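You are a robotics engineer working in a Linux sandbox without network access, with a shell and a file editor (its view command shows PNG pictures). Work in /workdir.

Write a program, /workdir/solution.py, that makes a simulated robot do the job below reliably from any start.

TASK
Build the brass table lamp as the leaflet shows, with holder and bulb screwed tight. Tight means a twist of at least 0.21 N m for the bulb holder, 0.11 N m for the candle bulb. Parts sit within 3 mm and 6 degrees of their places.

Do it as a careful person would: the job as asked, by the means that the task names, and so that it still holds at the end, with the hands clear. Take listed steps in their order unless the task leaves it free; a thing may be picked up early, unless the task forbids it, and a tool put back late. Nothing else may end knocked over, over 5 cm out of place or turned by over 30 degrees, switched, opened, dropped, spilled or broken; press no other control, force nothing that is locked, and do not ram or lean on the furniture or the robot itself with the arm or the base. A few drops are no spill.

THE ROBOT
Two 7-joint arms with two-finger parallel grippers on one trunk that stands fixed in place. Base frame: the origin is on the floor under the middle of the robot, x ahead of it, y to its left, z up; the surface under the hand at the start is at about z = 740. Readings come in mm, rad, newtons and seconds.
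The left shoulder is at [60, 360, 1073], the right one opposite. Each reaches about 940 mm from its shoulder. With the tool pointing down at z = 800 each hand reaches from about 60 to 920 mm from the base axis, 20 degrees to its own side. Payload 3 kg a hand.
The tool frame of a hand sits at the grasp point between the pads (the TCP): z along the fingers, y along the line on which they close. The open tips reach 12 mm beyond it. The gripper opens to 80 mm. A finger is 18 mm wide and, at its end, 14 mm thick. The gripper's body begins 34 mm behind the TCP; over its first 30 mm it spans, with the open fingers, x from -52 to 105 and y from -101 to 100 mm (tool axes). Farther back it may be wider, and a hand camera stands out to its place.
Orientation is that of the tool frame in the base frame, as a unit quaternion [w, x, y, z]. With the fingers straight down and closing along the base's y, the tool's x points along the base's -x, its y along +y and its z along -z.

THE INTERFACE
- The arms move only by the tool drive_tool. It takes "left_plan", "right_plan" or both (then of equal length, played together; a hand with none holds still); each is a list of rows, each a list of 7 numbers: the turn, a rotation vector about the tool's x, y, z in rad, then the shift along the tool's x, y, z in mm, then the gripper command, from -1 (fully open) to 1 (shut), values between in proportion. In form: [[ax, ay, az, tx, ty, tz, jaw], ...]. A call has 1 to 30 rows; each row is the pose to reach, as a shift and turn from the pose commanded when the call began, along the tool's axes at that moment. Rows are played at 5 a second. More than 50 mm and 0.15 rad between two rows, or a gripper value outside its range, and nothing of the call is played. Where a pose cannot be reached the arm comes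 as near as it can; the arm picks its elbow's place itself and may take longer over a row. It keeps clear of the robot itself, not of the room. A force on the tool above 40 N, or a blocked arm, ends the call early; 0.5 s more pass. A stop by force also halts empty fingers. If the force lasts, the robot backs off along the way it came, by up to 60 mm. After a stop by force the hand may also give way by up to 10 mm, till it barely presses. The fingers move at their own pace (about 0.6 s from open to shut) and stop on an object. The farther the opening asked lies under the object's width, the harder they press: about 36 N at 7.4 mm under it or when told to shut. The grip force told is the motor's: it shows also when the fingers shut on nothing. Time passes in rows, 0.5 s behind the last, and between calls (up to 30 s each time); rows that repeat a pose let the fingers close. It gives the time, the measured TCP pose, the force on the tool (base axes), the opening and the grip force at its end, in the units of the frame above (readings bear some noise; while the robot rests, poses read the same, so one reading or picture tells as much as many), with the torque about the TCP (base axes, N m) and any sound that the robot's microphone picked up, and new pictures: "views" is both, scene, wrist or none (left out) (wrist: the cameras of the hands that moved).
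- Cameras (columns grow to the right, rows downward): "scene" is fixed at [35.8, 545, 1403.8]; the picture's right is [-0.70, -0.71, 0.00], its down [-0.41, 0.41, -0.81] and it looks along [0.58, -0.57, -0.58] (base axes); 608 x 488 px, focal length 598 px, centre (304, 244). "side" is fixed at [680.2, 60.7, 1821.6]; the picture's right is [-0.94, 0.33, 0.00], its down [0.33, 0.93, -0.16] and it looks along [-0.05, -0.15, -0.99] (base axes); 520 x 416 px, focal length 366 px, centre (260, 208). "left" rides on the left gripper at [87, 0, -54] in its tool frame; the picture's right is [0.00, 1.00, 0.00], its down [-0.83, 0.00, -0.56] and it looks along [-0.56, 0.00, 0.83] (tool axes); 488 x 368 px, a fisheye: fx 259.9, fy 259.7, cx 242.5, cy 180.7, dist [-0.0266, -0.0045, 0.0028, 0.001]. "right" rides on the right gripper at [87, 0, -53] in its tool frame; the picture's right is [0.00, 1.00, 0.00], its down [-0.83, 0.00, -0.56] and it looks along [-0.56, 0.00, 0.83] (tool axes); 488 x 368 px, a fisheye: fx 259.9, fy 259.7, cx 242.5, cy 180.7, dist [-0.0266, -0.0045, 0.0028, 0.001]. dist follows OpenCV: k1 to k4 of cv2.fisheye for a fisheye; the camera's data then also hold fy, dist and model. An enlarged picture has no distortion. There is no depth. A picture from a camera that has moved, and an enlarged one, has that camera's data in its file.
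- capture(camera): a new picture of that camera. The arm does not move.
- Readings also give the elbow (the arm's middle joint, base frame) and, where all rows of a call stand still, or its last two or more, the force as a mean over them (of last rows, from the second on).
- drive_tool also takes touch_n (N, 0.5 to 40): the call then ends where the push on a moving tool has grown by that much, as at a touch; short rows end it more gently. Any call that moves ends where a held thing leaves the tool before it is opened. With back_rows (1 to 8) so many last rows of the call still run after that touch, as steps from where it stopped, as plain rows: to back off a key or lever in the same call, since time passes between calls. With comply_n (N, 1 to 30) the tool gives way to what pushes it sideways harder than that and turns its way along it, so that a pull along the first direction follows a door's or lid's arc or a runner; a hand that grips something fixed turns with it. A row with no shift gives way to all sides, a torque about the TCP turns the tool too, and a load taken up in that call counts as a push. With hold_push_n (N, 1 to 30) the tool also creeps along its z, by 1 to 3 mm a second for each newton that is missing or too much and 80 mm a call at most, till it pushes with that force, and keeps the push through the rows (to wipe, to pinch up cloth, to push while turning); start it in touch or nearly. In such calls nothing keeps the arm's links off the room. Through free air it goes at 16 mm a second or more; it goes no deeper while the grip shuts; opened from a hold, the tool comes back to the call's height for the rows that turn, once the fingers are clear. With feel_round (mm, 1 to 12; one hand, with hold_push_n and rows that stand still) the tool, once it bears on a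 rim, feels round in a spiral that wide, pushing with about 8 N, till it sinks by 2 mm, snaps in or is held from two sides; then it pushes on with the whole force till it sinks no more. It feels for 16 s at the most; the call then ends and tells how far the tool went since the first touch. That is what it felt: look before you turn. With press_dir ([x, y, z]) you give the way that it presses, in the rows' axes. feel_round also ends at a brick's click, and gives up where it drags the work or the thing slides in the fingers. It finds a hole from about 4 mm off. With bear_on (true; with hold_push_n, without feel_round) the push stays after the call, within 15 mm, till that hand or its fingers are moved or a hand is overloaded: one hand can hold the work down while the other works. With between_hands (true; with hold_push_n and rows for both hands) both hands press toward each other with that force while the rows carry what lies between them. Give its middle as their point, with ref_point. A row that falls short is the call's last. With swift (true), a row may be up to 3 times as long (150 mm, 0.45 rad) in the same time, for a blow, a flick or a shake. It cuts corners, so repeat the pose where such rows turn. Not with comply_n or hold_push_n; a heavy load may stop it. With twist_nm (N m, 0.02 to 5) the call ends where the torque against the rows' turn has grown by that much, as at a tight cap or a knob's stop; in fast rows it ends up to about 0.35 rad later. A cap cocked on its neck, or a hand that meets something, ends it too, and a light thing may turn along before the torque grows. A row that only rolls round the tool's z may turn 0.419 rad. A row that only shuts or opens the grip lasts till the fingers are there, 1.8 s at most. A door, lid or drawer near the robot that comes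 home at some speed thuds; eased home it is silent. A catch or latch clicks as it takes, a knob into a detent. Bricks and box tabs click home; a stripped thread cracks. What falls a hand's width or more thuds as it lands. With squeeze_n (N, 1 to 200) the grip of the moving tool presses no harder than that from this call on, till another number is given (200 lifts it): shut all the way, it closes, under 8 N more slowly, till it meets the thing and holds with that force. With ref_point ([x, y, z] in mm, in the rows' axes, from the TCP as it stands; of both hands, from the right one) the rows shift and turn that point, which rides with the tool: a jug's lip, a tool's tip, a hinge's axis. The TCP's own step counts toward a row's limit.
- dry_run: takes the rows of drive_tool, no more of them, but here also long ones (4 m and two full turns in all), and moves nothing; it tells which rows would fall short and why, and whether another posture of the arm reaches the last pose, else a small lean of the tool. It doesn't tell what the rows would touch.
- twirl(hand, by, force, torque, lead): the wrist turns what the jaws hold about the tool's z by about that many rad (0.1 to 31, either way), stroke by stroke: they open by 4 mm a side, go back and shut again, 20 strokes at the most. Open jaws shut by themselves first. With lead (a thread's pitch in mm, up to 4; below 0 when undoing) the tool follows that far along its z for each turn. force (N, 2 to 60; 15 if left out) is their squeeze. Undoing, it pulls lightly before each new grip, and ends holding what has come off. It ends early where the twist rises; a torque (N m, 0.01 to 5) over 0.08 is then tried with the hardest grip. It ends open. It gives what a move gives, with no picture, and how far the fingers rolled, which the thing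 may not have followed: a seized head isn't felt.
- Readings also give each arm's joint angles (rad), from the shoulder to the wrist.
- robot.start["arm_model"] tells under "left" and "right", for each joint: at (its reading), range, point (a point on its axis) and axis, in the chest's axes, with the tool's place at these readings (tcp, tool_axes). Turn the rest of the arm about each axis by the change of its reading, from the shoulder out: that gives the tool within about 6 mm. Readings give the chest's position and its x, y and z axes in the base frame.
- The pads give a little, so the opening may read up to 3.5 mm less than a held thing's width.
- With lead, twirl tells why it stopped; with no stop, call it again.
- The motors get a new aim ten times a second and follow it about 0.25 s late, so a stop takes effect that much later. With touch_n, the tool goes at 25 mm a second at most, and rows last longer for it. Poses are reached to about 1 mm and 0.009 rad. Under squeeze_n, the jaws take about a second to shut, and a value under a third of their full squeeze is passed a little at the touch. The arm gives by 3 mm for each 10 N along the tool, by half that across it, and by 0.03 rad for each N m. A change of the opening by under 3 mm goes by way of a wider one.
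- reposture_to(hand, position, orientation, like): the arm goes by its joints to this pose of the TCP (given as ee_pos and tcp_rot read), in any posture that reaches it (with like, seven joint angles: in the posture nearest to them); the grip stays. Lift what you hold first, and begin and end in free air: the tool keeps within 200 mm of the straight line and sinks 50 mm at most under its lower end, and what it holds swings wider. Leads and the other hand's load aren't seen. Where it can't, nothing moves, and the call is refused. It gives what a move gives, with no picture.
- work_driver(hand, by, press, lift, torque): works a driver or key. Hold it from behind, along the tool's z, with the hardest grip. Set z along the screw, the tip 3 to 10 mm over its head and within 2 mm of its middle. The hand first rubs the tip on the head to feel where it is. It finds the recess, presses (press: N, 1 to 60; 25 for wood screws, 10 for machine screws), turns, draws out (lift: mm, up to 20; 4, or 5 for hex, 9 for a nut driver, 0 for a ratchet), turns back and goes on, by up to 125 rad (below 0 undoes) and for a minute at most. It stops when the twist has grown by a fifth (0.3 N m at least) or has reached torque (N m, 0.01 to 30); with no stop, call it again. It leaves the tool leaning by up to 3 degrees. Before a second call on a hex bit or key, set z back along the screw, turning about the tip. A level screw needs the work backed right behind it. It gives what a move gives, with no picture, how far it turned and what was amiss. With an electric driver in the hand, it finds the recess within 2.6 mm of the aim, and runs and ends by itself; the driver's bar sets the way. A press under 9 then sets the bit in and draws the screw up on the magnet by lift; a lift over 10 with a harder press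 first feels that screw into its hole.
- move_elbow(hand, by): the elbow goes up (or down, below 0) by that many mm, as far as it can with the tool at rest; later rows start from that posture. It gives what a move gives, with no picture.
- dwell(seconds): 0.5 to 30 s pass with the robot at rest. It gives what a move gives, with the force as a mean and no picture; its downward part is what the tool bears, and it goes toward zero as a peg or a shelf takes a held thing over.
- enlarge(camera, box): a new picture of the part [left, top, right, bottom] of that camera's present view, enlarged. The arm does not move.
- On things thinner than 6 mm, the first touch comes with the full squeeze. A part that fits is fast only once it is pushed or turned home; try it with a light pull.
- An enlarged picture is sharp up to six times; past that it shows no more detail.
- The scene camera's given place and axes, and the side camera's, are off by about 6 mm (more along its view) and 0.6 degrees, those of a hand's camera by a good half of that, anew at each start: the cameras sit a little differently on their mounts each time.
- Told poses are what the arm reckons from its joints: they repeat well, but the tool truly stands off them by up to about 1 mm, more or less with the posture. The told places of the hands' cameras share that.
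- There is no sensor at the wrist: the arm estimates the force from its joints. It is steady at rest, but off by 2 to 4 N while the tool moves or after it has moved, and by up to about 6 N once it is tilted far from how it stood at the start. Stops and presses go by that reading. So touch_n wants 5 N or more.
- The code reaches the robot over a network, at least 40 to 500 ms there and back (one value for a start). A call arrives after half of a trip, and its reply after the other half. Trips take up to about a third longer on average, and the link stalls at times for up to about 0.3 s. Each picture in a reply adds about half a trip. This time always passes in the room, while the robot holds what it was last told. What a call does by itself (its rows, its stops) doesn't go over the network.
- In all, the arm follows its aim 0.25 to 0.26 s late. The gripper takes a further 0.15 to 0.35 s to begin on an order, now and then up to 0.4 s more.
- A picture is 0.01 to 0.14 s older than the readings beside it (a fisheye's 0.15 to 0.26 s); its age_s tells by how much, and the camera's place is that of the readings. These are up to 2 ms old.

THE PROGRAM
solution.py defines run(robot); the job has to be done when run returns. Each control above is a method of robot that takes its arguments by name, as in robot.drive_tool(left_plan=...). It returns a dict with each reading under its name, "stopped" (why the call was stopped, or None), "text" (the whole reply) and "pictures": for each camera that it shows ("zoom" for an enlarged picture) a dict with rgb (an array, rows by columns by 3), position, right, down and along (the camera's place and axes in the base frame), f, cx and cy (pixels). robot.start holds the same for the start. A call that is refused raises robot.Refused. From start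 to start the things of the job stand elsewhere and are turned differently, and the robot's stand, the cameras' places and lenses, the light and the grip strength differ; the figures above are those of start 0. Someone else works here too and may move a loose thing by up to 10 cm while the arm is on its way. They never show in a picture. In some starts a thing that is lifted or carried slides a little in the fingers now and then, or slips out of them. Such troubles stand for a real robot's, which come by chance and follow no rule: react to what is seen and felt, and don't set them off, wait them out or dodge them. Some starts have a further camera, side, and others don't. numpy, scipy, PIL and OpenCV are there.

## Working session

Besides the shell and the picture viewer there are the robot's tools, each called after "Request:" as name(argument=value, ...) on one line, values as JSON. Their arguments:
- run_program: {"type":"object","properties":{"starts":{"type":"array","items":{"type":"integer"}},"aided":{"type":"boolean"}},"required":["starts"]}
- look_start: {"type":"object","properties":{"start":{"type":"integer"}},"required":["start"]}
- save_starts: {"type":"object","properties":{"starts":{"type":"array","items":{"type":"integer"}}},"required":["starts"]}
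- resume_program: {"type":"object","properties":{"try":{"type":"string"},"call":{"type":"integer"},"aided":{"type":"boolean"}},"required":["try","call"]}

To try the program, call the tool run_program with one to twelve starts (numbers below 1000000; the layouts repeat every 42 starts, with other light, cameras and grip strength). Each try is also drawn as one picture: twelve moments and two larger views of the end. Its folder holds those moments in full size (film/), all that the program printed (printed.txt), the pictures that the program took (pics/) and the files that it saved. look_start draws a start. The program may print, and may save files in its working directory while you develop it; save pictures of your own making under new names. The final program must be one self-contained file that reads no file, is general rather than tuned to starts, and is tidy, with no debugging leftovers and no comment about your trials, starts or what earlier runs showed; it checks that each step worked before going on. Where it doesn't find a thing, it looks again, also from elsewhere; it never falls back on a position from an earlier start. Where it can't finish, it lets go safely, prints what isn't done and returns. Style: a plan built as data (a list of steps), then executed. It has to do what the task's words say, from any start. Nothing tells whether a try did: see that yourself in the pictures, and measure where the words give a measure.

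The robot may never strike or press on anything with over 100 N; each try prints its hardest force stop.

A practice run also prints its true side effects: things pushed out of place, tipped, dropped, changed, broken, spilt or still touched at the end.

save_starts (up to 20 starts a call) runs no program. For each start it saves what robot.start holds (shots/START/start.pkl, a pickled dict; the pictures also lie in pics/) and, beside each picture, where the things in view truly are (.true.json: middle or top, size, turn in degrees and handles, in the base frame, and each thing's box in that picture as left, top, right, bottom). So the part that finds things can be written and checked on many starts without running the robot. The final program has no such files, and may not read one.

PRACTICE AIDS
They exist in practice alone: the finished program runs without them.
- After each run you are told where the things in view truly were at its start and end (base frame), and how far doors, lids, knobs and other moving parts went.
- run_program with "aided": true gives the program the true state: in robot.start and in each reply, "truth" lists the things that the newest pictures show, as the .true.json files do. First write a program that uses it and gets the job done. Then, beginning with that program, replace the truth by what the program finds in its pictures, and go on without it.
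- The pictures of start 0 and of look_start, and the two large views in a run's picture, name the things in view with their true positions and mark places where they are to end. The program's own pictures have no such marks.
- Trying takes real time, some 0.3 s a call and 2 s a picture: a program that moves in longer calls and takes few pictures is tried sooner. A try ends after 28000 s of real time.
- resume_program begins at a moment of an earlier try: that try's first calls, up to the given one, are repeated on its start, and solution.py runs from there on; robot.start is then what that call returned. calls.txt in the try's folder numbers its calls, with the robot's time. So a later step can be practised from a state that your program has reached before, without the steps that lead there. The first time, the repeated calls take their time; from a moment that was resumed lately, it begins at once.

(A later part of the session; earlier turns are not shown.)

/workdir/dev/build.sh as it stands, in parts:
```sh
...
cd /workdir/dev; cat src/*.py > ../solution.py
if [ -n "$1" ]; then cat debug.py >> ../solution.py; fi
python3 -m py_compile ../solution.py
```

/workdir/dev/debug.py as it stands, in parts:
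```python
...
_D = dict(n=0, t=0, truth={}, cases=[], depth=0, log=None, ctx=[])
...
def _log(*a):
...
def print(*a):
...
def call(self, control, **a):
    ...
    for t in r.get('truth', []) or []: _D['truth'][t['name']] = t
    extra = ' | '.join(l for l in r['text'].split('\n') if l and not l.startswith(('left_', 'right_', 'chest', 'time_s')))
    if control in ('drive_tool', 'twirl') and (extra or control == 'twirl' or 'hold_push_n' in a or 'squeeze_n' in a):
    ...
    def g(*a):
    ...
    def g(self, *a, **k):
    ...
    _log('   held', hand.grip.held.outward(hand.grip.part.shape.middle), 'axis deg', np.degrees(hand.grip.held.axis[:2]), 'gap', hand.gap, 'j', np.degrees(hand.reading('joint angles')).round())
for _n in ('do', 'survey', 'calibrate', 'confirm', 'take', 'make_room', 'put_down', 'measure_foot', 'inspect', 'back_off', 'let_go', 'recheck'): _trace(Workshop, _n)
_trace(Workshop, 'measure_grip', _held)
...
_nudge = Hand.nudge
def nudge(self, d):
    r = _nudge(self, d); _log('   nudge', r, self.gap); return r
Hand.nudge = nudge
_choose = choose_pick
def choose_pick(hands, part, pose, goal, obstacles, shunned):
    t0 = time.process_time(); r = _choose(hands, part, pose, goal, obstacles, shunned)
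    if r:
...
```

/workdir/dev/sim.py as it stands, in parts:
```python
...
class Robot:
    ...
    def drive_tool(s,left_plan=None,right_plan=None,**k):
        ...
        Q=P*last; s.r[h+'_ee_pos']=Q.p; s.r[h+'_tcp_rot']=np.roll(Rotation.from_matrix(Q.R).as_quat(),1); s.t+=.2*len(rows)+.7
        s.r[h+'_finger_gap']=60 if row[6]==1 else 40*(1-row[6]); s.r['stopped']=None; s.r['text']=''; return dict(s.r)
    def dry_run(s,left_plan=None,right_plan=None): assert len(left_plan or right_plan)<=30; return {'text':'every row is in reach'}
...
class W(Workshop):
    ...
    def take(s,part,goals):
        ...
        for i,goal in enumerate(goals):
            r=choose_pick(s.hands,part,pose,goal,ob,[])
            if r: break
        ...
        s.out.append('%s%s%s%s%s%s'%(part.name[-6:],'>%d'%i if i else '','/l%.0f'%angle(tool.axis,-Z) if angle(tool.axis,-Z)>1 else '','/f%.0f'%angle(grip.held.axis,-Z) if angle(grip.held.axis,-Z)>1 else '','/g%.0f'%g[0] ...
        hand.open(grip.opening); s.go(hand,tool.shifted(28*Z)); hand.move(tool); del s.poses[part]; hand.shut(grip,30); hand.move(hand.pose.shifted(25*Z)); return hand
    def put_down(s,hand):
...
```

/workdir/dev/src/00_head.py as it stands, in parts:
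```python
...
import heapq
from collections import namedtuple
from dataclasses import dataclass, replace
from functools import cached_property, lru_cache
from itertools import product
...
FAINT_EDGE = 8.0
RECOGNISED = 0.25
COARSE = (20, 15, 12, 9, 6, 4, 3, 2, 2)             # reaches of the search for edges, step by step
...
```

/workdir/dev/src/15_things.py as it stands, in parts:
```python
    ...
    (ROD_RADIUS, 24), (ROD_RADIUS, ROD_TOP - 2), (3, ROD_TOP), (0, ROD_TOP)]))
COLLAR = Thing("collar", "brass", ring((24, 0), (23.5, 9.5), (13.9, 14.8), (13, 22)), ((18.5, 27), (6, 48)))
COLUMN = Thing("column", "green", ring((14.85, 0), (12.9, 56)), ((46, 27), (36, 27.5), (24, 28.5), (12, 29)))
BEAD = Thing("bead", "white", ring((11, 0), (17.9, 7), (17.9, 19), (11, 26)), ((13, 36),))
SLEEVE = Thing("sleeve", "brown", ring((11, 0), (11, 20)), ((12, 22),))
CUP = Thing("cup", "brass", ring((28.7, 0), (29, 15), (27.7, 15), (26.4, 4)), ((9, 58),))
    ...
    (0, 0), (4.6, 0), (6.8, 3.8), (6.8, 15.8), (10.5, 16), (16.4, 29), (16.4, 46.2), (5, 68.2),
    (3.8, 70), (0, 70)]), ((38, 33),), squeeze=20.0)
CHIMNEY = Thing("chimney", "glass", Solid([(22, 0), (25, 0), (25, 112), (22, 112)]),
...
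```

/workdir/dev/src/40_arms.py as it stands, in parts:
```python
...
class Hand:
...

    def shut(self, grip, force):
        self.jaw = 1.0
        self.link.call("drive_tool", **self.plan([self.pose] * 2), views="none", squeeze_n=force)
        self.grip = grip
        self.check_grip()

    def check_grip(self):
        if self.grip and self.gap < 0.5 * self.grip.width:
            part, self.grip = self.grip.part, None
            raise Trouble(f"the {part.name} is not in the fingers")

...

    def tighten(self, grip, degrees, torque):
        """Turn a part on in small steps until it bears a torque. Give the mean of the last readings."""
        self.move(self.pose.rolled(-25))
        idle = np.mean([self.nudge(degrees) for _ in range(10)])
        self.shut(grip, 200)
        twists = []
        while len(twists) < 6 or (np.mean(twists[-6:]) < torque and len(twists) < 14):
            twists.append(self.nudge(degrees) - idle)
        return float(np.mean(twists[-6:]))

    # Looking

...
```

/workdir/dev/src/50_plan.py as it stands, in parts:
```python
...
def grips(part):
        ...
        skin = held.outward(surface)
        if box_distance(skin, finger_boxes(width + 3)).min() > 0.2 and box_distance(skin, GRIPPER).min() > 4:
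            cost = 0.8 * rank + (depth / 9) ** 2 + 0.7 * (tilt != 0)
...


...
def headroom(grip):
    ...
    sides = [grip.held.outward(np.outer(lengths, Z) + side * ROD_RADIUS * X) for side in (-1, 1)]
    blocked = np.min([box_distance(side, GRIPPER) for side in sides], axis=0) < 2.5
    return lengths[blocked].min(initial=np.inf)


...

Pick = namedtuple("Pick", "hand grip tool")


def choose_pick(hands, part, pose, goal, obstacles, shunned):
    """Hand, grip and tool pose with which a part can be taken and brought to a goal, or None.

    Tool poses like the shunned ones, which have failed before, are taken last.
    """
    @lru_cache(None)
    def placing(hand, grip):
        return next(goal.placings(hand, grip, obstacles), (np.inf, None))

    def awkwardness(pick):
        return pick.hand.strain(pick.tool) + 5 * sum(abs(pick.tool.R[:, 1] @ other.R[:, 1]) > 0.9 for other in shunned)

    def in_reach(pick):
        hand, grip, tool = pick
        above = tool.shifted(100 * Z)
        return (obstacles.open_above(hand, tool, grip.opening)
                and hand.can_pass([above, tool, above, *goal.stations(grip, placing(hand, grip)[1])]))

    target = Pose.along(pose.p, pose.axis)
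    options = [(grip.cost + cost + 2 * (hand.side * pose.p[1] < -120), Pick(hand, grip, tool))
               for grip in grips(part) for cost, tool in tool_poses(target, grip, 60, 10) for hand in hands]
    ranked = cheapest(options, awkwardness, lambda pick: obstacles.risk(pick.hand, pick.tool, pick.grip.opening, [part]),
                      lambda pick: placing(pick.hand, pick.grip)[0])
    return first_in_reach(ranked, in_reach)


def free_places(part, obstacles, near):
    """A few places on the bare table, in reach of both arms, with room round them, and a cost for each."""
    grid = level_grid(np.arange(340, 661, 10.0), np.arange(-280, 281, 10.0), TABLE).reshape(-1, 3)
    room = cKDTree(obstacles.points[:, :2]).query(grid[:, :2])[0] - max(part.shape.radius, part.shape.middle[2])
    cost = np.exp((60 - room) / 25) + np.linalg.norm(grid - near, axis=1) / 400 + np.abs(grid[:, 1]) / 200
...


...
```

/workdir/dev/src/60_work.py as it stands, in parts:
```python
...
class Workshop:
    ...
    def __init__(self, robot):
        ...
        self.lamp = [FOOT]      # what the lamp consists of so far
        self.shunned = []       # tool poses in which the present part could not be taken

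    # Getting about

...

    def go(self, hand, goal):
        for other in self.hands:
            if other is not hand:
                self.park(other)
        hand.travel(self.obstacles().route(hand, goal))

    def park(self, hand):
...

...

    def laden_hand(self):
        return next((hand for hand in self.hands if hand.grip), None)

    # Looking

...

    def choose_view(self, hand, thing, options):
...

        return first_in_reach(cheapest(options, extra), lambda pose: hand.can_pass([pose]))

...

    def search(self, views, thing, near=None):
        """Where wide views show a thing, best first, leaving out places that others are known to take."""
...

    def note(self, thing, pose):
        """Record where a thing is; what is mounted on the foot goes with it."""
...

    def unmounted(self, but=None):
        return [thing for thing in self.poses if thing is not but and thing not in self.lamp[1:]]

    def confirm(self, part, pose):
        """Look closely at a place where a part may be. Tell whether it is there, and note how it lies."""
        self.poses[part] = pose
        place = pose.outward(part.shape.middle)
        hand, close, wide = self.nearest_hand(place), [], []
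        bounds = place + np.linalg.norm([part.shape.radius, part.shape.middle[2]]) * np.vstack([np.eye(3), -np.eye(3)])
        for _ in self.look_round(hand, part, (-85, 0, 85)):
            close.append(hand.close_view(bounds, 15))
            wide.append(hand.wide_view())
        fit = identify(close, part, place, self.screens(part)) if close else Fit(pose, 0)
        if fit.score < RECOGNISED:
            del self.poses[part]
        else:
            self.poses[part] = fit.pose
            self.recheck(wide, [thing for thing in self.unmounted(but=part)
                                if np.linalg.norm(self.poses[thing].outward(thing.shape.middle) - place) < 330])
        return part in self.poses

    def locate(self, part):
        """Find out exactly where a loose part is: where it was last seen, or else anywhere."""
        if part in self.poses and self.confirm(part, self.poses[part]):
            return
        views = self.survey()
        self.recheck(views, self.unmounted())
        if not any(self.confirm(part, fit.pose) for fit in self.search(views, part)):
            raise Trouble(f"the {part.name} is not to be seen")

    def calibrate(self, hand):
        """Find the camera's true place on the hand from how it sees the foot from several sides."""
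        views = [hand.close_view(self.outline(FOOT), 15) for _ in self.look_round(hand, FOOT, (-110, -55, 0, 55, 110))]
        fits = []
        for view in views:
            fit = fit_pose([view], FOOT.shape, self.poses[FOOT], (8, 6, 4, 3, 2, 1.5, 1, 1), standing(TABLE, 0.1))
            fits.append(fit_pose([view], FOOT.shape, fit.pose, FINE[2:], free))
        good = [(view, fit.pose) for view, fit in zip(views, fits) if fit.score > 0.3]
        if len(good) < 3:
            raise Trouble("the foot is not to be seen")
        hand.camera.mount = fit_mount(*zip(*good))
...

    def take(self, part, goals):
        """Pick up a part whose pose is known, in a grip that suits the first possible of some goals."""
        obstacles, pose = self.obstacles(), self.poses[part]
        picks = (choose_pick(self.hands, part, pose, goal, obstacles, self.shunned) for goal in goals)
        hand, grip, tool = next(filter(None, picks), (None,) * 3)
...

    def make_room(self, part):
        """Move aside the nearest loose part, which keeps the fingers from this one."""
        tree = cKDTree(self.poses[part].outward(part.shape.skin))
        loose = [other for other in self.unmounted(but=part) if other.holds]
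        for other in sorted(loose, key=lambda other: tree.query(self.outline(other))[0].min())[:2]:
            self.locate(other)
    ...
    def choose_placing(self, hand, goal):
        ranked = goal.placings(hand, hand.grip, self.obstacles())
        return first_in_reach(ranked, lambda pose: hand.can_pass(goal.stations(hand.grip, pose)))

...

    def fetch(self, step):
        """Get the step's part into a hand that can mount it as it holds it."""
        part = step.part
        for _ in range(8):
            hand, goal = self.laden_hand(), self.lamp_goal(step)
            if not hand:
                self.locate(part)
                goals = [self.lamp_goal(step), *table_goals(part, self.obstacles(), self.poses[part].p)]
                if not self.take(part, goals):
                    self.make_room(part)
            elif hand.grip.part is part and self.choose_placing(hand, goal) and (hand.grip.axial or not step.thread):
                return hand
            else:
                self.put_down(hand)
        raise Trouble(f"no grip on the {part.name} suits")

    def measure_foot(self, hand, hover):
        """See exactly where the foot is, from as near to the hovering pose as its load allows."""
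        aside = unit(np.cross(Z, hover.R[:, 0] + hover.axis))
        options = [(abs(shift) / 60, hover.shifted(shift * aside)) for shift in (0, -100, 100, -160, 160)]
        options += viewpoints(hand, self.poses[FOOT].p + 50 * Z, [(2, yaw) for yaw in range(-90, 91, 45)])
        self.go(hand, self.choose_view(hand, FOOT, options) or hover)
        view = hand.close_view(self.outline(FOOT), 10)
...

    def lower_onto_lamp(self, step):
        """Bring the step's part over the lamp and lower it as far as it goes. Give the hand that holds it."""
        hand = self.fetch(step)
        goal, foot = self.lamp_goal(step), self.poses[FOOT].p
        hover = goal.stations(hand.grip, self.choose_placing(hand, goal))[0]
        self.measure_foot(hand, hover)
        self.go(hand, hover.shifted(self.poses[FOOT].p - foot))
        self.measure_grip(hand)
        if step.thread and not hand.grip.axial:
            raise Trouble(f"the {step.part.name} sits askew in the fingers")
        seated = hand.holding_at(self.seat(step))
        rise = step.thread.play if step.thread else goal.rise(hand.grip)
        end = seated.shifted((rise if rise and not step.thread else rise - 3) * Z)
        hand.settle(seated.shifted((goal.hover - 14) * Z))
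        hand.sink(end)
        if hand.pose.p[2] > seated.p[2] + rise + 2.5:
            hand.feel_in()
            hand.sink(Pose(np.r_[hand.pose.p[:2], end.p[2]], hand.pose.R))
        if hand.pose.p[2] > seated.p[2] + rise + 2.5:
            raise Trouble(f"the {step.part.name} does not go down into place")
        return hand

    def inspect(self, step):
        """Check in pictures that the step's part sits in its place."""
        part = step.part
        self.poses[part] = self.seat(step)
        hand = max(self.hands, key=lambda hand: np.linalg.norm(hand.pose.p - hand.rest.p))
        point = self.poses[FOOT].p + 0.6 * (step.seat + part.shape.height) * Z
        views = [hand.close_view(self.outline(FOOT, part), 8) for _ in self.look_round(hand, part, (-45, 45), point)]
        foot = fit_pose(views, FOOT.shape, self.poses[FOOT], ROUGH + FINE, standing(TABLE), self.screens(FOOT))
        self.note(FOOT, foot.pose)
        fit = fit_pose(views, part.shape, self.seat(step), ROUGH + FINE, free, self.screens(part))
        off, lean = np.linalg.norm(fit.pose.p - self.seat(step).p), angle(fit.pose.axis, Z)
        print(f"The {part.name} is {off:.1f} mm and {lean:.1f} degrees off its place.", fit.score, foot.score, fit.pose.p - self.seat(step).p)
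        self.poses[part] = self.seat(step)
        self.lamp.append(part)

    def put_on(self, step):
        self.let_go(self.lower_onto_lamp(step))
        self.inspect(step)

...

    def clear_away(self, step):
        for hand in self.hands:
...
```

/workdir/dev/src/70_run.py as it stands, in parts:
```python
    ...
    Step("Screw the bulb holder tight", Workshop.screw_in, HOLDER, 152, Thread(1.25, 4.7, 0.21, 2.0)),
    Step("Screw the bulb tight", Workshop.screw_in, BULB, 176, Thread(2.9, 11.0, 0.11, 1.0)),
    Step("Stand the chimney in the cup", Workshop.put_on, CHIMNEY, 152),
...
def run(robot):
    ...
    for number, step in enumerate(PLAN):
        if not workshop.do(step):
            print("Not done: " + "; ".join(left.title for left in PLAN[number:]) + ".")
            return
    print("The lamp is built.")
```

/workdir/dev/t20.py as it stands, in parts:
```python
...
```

```bash
cd /workdir/dev/src; python3 - <<'E'
import re
def sub(f,a,b,n=1):
    s=open(f).read(); assert s.count(a)>=1,(f,a); open(f,'w').write(s.replace(a,b) if n==0 else s.replace(a,b,n))
# things
sub('15_things.py','((18.5, 27), (6, 48)))','((20, 27), (6, 48)))')
sub('15_things.py','((13, 36),))','((13, 36), (10, 36), (16, 36)))')
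sub('15_things.py','((12, 22),))','((12, 22), (8, 22), (16, 22), (4, 22)))')
sub('15_things.py','((38, 33),), squeeze','((38, 33), (33, 33), (43, 33)), squeeze')
# planner
sub('50_plan.py','finger_boxes(width + 3)).min() > 0.2','finger_boxes(width + 3)).min() > 0.8')
sub('50_plan.py','axis=0) < 2.5\n','axis=0) < 3.5\n')
s=open('50_plan.py').read()
i=s.index('Pick = namedtuple'); j=s.index('def free_places')
s=s[:i]+'''Pick = namedtuple("Pick", "hand grip tool")


def choose_pick(hands, part, pose, goal, obstacles, shunned, reaches):
    """Hand, grip and tool pose with which a part can be taken and brought to a goal, or None.

    Tool poses like the shunned ones, which have failed before, are taken last.
    """
    @lru_cache(None)
    def placing(hand, grip):
        return next(goal.placings(hand, grip, obstacles), (np.inf, None))

    def awkwardness(pick):
        failures = sum(abs(pick.tool.R[:, 1] @ other.R[:, 1]) > 0.9 for other in shunned)
        return pick.hand.strain(pick.tool) + 5 * failures

    def risk(pick):
        return obstacles.risk(pick.hand, pick.tool, pick.grip.opening, [part])

    def in_reach(pick):
        hand, grip, tool = pick
        above = tool.shifted(100 * Z)
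        return (obstacles.open_above(hand, tool, grip.opening)
                and reaches(hand, [above, tool, above, *goal.stations(grip, placing(hand, grip)[1])]))

    target = Pose.along(pose.p, pose.axis)
    options = [(grip.cost + cost + 2 * (hand.side * pose.p[1] < -120), Pick(hand, grip, tool))
               for grip in grips(part) for cost, tool in tool_poses(target, grip, 60, 10) for hand in hands]
    ranked = cheapest(options, awkwardness, risk, lambda pick: placing(pick.hand, pick.grip)[0])
    return first_in_reach(ranked, in_reach)


'''+s[j:]
open('50_plan.py','w').write(s)

# work
f='60_work.py'
sub(f,'''        self.shunned = []       # tool poses in which the present part could not be taken
''','''        self.shunned = []       # tool poses in which the present part could not be taken
        self.delivered = False  # whether the present part was last known to be over the lamp
''')
sub(f,'''    def go(self, hand, goal):
        for other in self.hands:
            if other is not hand:
                self.park(other)
        hand.travel(self.obstacles().route(hand, goal))
''','''    def make_way(self, hand):
        self.park(next(other for other in self.hands if other is not hand))

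    def go(self, hand, goal):
        self.make_way(hand)
        hand.travel(self.obstacles().route(hand, goal))

    def reaches(self, hand, stations):
        self.make_way(hand)
        return hand.can_pass(stations)
''')
sub(f,'lambda pose: hand.can_pass([pose]))','lambda pose: self.reaches(hand, [pose]))')
sub(f,'lambda pose: hand.can_pass(goal.stations(hand.grip, pose)))','lambda pose: self.reaches(hand, goal.stations(hand.grip, pose)))')
sub(f,'obstacles, self.shunned) for','obstacles, self.shunned, self.reaches) for')
E
cd ..; python3 - <<'E'
def sub(f,a,b):
    s=open(f).read(); assert a in s,(f,a); open(f,'w').write(s.replace(a,b))
sub('debug.py',"if l and not l.startswith(('left_', 'right_', 'chest', 'time_s')))","if l and not l.startswith(('left_', 'right_', 'chest', 'time_s', 'stops so far')) and 'joints allow' not in l)")
sub('debug.py',"def choose_pick(hands, part, pose, goal, obstacles, shunned):\n    t0 = time.process_time(); r = _choose(hands, part, pose, goal, obstacles, shunned)","def choose_pick(hands, part, pose, goal, obstacles, *rest):\n    t0 = time.process_time(); r = _choose(hands, part, pose, goal, obstacles, *rest)")
sub('debug.py',"    r = _nudge(self, d); _log('   nudge', r, self.gap); return r\n","""    r = _nudge(self, d); y = ''
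    if self.grip and _D['truth']:
        self.link.call('capture', camera='scene'); y = 'part %s foot %s holder %s tool %.1f' % (_tr(self.grip.part)['yaw'], _tr(FOOT)['yaw'], _tr(HOLDER)['yaw'], self.yaw(self.pose))
    _log('   nudge', r, self.gap, y); return r
""")
sub('sim.py',"goal,ob,[])","goal,ob,[],s.reaches)")
E
export OMP_NUM_THREADS=1; python3 t20.py | head -4; python3 - <<'E'
import sys; sys.path.insert(0,'/workdir/dev')
from fake import *
for p in PARTS: print(p.name,len(grips(p))//2, sorted({round(angle(g.held.axis,-Z)) for g in grips(p)}))
E
python3 sim.py 1 9 | cut -c1-200
```

```text
27 [-6.84  0.   27.79] 20.0 1.7 1.0044087388891982
27 [-3.47  0.   28.7 ] 10.0 1.7 1.4032724142842619
27 [ 0.  0. 29.] 0.0 1.0 1.392797535788738
27 [ 3.47  0.   28.7 ] -10.0 1.7 1.4032724142842619
shade 23 [0, 10, 20, 30, 40, 50, 60]
chimney 220 [0, 10, 20, 30, 40, 50, 60, 70, 80, 90, 100, 110, 120, 130, 140, 150, 160, 170, 180]
column 338 [0, 10, 20, 30, 40, 50, 60, 70, 80, 90, 100, 110, 120, 130, 140, 150, 160, 170, 180]
bulb 274 [0, 10, 20, 30, 40, 50, 60, 70, 80, 90, 100, 110, 120, 130, 140, 150, 160, 170, 180]
bead 324 [0, 10, 20, 30, 40, 50, 60, 70, 80, 90, 100, 110, 120, 130, 140, 150, 160, 170, 180]
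cup 108 [0, 10, 20, 30, 40, 50, 60, 70, 80, 90, 100, 110, 120, 130, 140, 150, 160, 170, 180]
collar 113 [0, 10, 20, 30, 40, 50, 60, 70, 80, 90, 100, 110, 120, 130, 140, 150, 160, 170, 180]
bulb holder 320 [0, 10, 20, 30, 40, 50, 60, 70, 80, 90, 100, 110, 120, 130, 140, 150, 160, 170, 180]
sleeve 432 [0, 10, 20, 30, 40, 50, 60, 70, 80, 90, 100, 110, 120, 130, 140, 150, 160, 170, 180]
1 collar column bead sleeve cup holder bulb himney shade [160] sim 377 cpu 11
9 collar/l10/f10 column bead sleeve/l30/f60 [38] cup holder bulb himney shade [160] sim 403 cpu 11
```

```bash
cd /workdir/dev/src; python3 - <<'E'
def sub(f,a,b):
    s=open(f).read(); assert s.count(a)==1,(f,a,s.count(a)); open(f,'w').write(s.replace(a,b))
def between(f,a,b,new):
    s=open(f).read(); i=s.index(a); j=s.index(b,i) if b else len(s); open(f,'w').write(s[:i]+new+s[j:])
sub('00_head.py','from collections import namedtuple\n','from collections import namedtuple\nfrom contextlib import suppress\n')
sub('00_head.py','RECOGNISED = 0.25','RECOGNISED = 0.36')
f='40_arms.py'
between(f,'    def shut(self','    def check_grip','''    def shut(self, grip, force):
        """Close the fingers on a part; they open again unless they find it as wide as it should be."""
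        self.jaw = 1.0
        reply = self.link.call("drive_tool", **self.plan([self.pose] * 2), views="none", squeeze_n=force)
        if reply["stopped"] or not -5 < self.gap - grip.width < 3:
            self.open(grip.opening)
            raise Trouble(f"the fingers do not close properly on the {grip.part.name}")
        self.grip = grip

''')
between(f,'    def tighten(self','    # Looking','''    def tighten(self, grip, degrees, torque):
        """Turn a part on in small steps until it bears a torque. Give the mean of the last readings."""
        self.move(self.pose.rolled(-25))
        idle = np.mean([self.nudge(degrees) for _ in range(10)])
        self.shut(grip, 200)
        twists = []
        while len(twists) < 6 or (np.mean(twists[-6:]) < torque and len(twists) < 16):
            twists.append(self.nudge(degrees) - idle)
        return float(np.mean(twists[-6:]))

''')
f='30_find.py'
open(f,'a').write('''

def fit_mounted(views, shape, seat, screens):
    """The pose of a part that should sit at a place on the lamp, but may have stuck higher up."""
    fit = fit_pose(views, shape, seat, ROUGH + FINE, free, screens)
    if fit.score > RECOGNISED + 0.1:
        return fit
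    lifts = np.arange(0, max(TABLE + ROD_TOP - seat.p[2], 0) + 20, 6)
    fits = [fit_pose(views, shape, seat.shifted(lift * Z), (6,) + ROUGH + FINE, free, screens) for lift in lifts]
    return max(fit, *fits, key=lambda fit: fit.score)
''')
f='60_work.py'
sub(f,'''    def laden_hand(self):''','''    def busy_hand(self):
        return max(self.hands, key=lambda hand: np.linalg.norm(hand.pose.p - hand.rest.p))

    def laden_hand(self):''')
between(f,'    def search(self','    def note(self','''    def middle(self, thing):
        return self.poses[thing].outward(thing.shape.middle)

    def covers(self, thing, points):
        """Whether these places are taken by a thing, or hidden behind it if it is the leaflet."""
        if thing is LEAFLET:
            x, y, _ = np.moveaxis(self.poses[thing].inward(points), -1, 0)
            return (x > 0) & (np.abs(y) < 215 + 0.5 * x)
        return np.linalg.norm((points - self.middle(thing))[..., :2], axis=-1) < thing.shape.radius

    def search(self, views, thing, near=None, anywhere=False):
        """Where wide views show a thing, best first; as a rule not where others are known to be."""
        solids = [other for other in self.poses if isinstance(other.shape, Solid)]
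        others = [LEAFLET] if anywhere or isinstance(thing.shape, Sheet) else [LEAFLET, *solids]

        def allowed(points):
            room = np.ones(points.shape[:-1], bool)
            for other in others:
                if other is not thing and other in self.poses:
                    room &= ~self.covers(other, points)
            return room if near is None else room & (np.linalg.norm((points - near)[..., :2], axis=-1) < 140)

        fits = [fit for fit in sightings(views, thing, allowed)
                if fit.score > 0.1 and allowed(fit.pose.outward(thing.shape.middle))]
        if fits and isinstance(thing.shape, Sheet):
            return [Fit(fit_pose(views, thing.shape, fits[0].pose, COARSE, standing(TABLE)).pose, fits[0].score)]
        return fits

''')
between(f,'    def unmounted(self','    def calibrate','''    def unmounted(self, but=None):
        return [thing for thing in self.poses if thing is not but and thing not in self.lamp[1:]]

    def on_lamp(self, part):
        return part in self.poses and np.linalg.norm((self.middle(part) - self.poses[FOOT].p)[:2]) < 15

    def confirm(self, part, pose):
        """Look closely at a place where a part may be. Tell whether it is there, and note how it lies."""
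        self.poses[part] = pose
        place = self.middle(part)
        rivals = [other for other in self.unmounted(but=part) if other.holds and self.covers(other, place)]
        rivals = {other: self.poses.pop(other) for other in rivals}
        hand, close, wide = self.nearest_hand(place), [], []
        reach = np.linalg.norm([part.shape.radius, part.shape.middle[2]])
        for _ in self.look_round(hand, part, (-85, 0, 85)):
            close.append(hand.close_view(place + reach * np.vstack([np.eye(3), -np.eye(3)]), 15))
            wide.append(hand.wide_view())
        screens = self.screens(part)
        fits = {thing: identify(close, thing, place, screens) for thing in (part, *rivals) if close}
        del self.poses[part]
        self.poses.update(rivals)
        if not fits or max(fits, key=lambda thing: fits[thing].score) is not part or fits[part].score < RECOGNISED:
            return False
        self.poses = {thing: known for thing, known in self.poses.items() if thing not in rivals}
        self.poses[part] = fits[part].pose
        self.recheck(wide, [thing for thing in self.unmounted(but=part)
                            if np.linalg.norm(self.middle(thing) - place) < 330])
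        return True

    def locate(self, part):
        """Find out exactly where a loose part is: where it was last seen, or else anywhere."""
        if self.on_lamp(part) or (part in self.poses and self.confirm(part, self.poses[part])):
            return
        views, tried = self.survey(), []
        self.recheck(views, self.unmounted())
        for anywhere in (False, True):
            for fit in self.search(views, part, anywhere=anywhere):
                place = fit.pose.outward(part.shape.middle)
                if all(np.linalg.norm(place - other) > 15 for other in tried):
                    tried.append(place)
                    if self.confirm(part, fit.pose):
                        return self.find_missing(views, [other for other in PARTS if other not in self.lamp])
        raise Trouble(f"the {part.name} is not to be seen")

''')
between(f,'    def take(self','    def make_room','''    def grasp(self, part, goals):
        """Grip a part whose pose is known in a way that suits the first possible of some goals.

        Give the hand that holds it, or None if there is no such way.
        """
        obstacles, pose = self.obstacles(), self.poses[part]
        picks = (choose_pick(self.hands, part, pose, goal, obstacles, self.shunned, self.reaches) for goal in goals)
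        hand, grip, tool = next(filter(None, picks), (None,) * 3)
        if not hand:
            return None
        hand.open(grip.opening)
        self.go(hand, tool.shifted(28 * Z))
        view = hand.close_view(self.outline(part), 10)
        fit = fit_pose([view], part.shape, pose, ROUGH + FINE, keeping(pose), self.screens(part))
        if fit.score < 0.25 or np.linalg.norm(fit.pose.p - pose.p) > 5:
            raise Trouble(f"the {part.name} is not where it was")
        tool = tool.shifted((fit.pose.p - pose.p) * [1, 1, 0])
        hand.move(tool.shifted(24 * Z))
        self.shunned.append(tool)
        if hand.sink(tool) > 2:
            raise Trouble(f"the fingers met something beside the {part.name}")
        hand.settle(tool)
        hand.shut(grip, part.squeeze)
        self.shunned.clear()
        del self.poses[part]
        return hand

    def take(self, part, goals):
        hand = self.grasp(part, goals)
        if hand:
            hand.move(hand.pose.shifted(25 * Z), 10)
        return hand

''')
sub(f,'''                if not self.take(part, goals):
                    self.make_room(part)
''','''                if not self.take(part, goals):
                    self.make_room(part)
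''')
sub(f,'''        loose = [other for other in self.unmounted(but=part) if other.holds]
''','''        loose = [other for other in self.unmounted(but=part) if other.holds and not self.on_lamp(part)]
''')
between(f,'    def fetch(self','    def measure_foot','''    def fetch(self, step):
        """Get the step's part into a hand that can mount it as it holds it.

        Give that hand and the pose in which it is to hold the part over the lamp.
        """
        part = step.part
        for _ in range(8):
            hand, goal = self.laden_hand(), self.lamp_goal(step)
            if not hand:
                self.locate(part)
                goals = [self.lamp_goal(step), *table_goals(part, self.obstacles(), self.poses[part].p)]
                if not self.take(part, goals):
                    self.make_room(part)
                continue
            suits = hand.grip.part is part and (hand.grip.axial or not step.thread)
            pose = suits and self.choose_placing(hand, goal)
            if pose:
                return hand, goal.stations(hand.grip, pose)[0]
            self.put_down(hand)
        raise Trouble(f"no grip on the {part.name} suits")

''')
between(f,'    def lower_onto_lamp','    def clear_away','''    def lower_onto_lamp(self, step):
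        """Bring the step's part over the lamp and lower it as far as it goes. Give the hand that holds it."""
        hand, hover = self.fetch(step)
        goal, foot = self.lamp_goal(step), self.poses[FOOT].p
        self.delivered = True
        self.measure_foot(hand, hover)
        self.go(hand, hover.shifted(self.poses[FOOT].p - foot))
        self.measure_grip(hand)
        if step.thread and not hand.grip.axial:
            raise Trouble(f"the {step.part.name} sits askew in the fingers")
        seated = hand.holding_at(self.seat(step))
        rise = step.thread.play if step.thread else goal.rise(hand.grip)
        end = seated.shifted((rise if rise and not step.thread else rise - 3) * Z)
        hand.settle(seated.shifted((goal.hover - 14) * Z))
        hand.sink(end)
        if hand.pose.p[2] > seated.p[2] + rise + 2.5:
            hand.feel_in()
            hand.sink(Pose(np.r_[hand.pose.p[:2], end.p[2]], hand.pose.R))
        if hand.pose.p[2] > seated.p[2] + rise + 2.5:
            raise Trouble(f"the {step.part.name} does not go down into place")
        return hand

    def offset(self, step):
        """By how many millimetres and degrees the step's part is off its place."""
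        pose = self.poses[step.part]
        seated = self.seat(step).outward(step.part.shape.middle)
        return np.linalg.norm(self.middle(step.part) - seated), angle(pose.axis, Z)

    def inspect(self, step):
        """See where on the lamp the step's part is, if it is there at all. Tell whether it is in place."""
        part, hand, views = step.part, self.busy_hand(), []
        point = self.poses[FOOT].p + 0.6 * (step.seat + part.shape.height) * Z
        for sides in ((-45, 45), (-100, 0, 100)):
            self.poses[part] = self.seat(step)
            for _ in self.look_round(hand, part, sides, point):
                views.append(hand.close_view(self.outline(FOOT, part), 10))
            self.note_foot(views)
            fit = fit_mounted(views, part.shape, self.seat(step), self.screens(part))
            self.poses[part] = fit.pose
            off, lean = self.offset(step)
            if fit.score > RECOGNISED and off < 2.4 and lean < 4.5:
                self.poses[part] = self.seat(step)
                return True
        if fit.score < RECOGNISED or not self.on_lamp(part):
            del self.poses[part]
        return False

    def recall(self, step):
        """Look at the lamp if an attempt may have left the step's part there. Tell whether it is in place."""
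        placed = self.delivered and not self.laden_hand() and self.inspect(step)
        self.delivered = False
        return placed

    def accept(self, step):
        self.lamp.append(step.part)
        self.delivered = False

    def put_on(self, step):
        if not self.recall(step):
            self.let_go(self.lower_onto_lamp(step))
            if not self.inspect(step):
                raise Trouble(f"the {step.part.name} is not in its place")
        self.accept(step)

    def on_thread(self, step):
        return self.on_lamp(step.part) and self.offset(step)[0] < step.thread.play + 2.5

    def screw_in(self, step):
        part, thread = step.part, step.thread
        self.recall(step)
        self.delivered = self.on_thread(step)
        hand = self.grasp(part, [self.lamp_goal(step)]) if self.delivered else self.lower_onto_lamp(step)
        if not hand:
            raise Trouble(f"there is no way to grip the {part.name} on the lamp")
        grip, self.poses[part] = hand.grip, hand.pose * hand.grip.held
        if not any(hand.twirl(15, thread.lead, thread.tight + 0.04) for _ in range(3)):
            raise Trouble(f"the {part.name} does not come home")
        twist = hand.tighten(grip, thread.nudge, thread.tight + 0.25)
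        self.let_go(hand)
        if twist < thread.tight + 0.05 or not self.inspect(step):
            raise Trouble(f"the {part.name} is not tight in its place")
        print(f"The {part.name} is tight at {twist:.2f} N m.")
        self.accept(step)

''')
between(f,'    def measure_foot','    def lower_onto_lamp','''    def note_foot(self, views, hand=None):
        """Note where close views show the foot; look for it all over the worktop if they do not."""
        fit = fit_pose(views, FOOT.shape, self.poses[FOOT], (8, 6) + ROUGH + FINE, standing(TABLE),
                       self.screens(FOOT, hand))
        if fit.score < 0.3:
            self.recheck(self.survey(), self.unmounted())
            raise Trouble("the foot is not where it was")
        self.note(FOOT, fit.pose)

    def measure_foot(self, hand, hover):
        """See exactly where the foot is, from as near to the hovering pose as the hand's load allows."""
        aside = unit(np.cross(Z, hover.R[:, 0] + hover.axis))
        options = [(abs(shift) / 60, hover.shifted(shift * aside)) for shift in (0, -100, 100, -160, 160)]
        options += viewpoints(hand, self.poses[FOOT].p + 50 * Z, [(2, yaw) for yaw in range(-90, 91, 45)])
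        self.go(hand, self.choose_view(hand, FOOT, options) or hover)
        self.note_foot([hand.close_view(self.outline(FOOT), 10)], hand)

''')
between(f,'    def clear_away',None,'''    def clear_away(self, step=None):
        for hand in self.hands:
            self.park(hand)

    # Carrying out the plan

    def back_off(self):
        """After a trouble, raise the hands clear of the things."""
        for hand in self.hands:
            if hand.pose.p[2] < 1000:
                hand.follow(hand.way(hand.pose, hand.pose.shifted(max(900 - hand.pose.p[2], 30) * Z), 20))

    def do(self, step):
        """Carry out a step, trying again after a trouble. Tell whether it is done."""
        for attempt in range(8):
            try:
                if attempt:
                    self.back_off()
                step.action(self, step)
                return True
            except Trouble as trouble:
                print(f"{step.title}: {trouble}.")
        return False

    def give_up(self):
        """Put down whatever is held and take the hands away."""
        for _ in range(3):
            with suppress(Trouble):
                self.back_off()
                if self.laden_hand():
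                    self.put_down(self.laden_hand())
                return self.clear_away()
''')
sub('70_run.py','''        if not workshop.do(step):
''','''        if not workshop.do(step):
            workshop.give_up()
''')
sub('70_run.py','Thread(2.9, 11.0, 0.11, 1.0)','Thread(2.9, 11.0, 0.11, 1.5)')
E
cd ..; sed -i "s/'confirm', 'take', 'make_room'/'confirm', 'grasp', 'make_room'/" debug.py; ./build.sh debug; export OMP_NUM_THREADS=1; python3 sim.py 1 | cut -c1-200; python3 -m pyflakes ../solution.py 2>&1 | head
```

```text
1 collar TROUBLE the fingers do not close properly on the collar sim 22 cpu 1
python3.13: No module named pyflakes
```

```bash
cd /workdir/dev; export OMP_NUM_THREADS=1; sed -i "s/60 if row\[6\]==1/s.w if row[6]==1/; s/del s.poses\[part\]; hand.shut/del s.poses[part]; s.link.robot.w=grip.width; hand.shut/" sim.py; python3 sim.py 1 | cut -c1-200
```

```text
1 collar column bead sleeve cup holder bulb himney shade [160] sim 377 cpu 10
```

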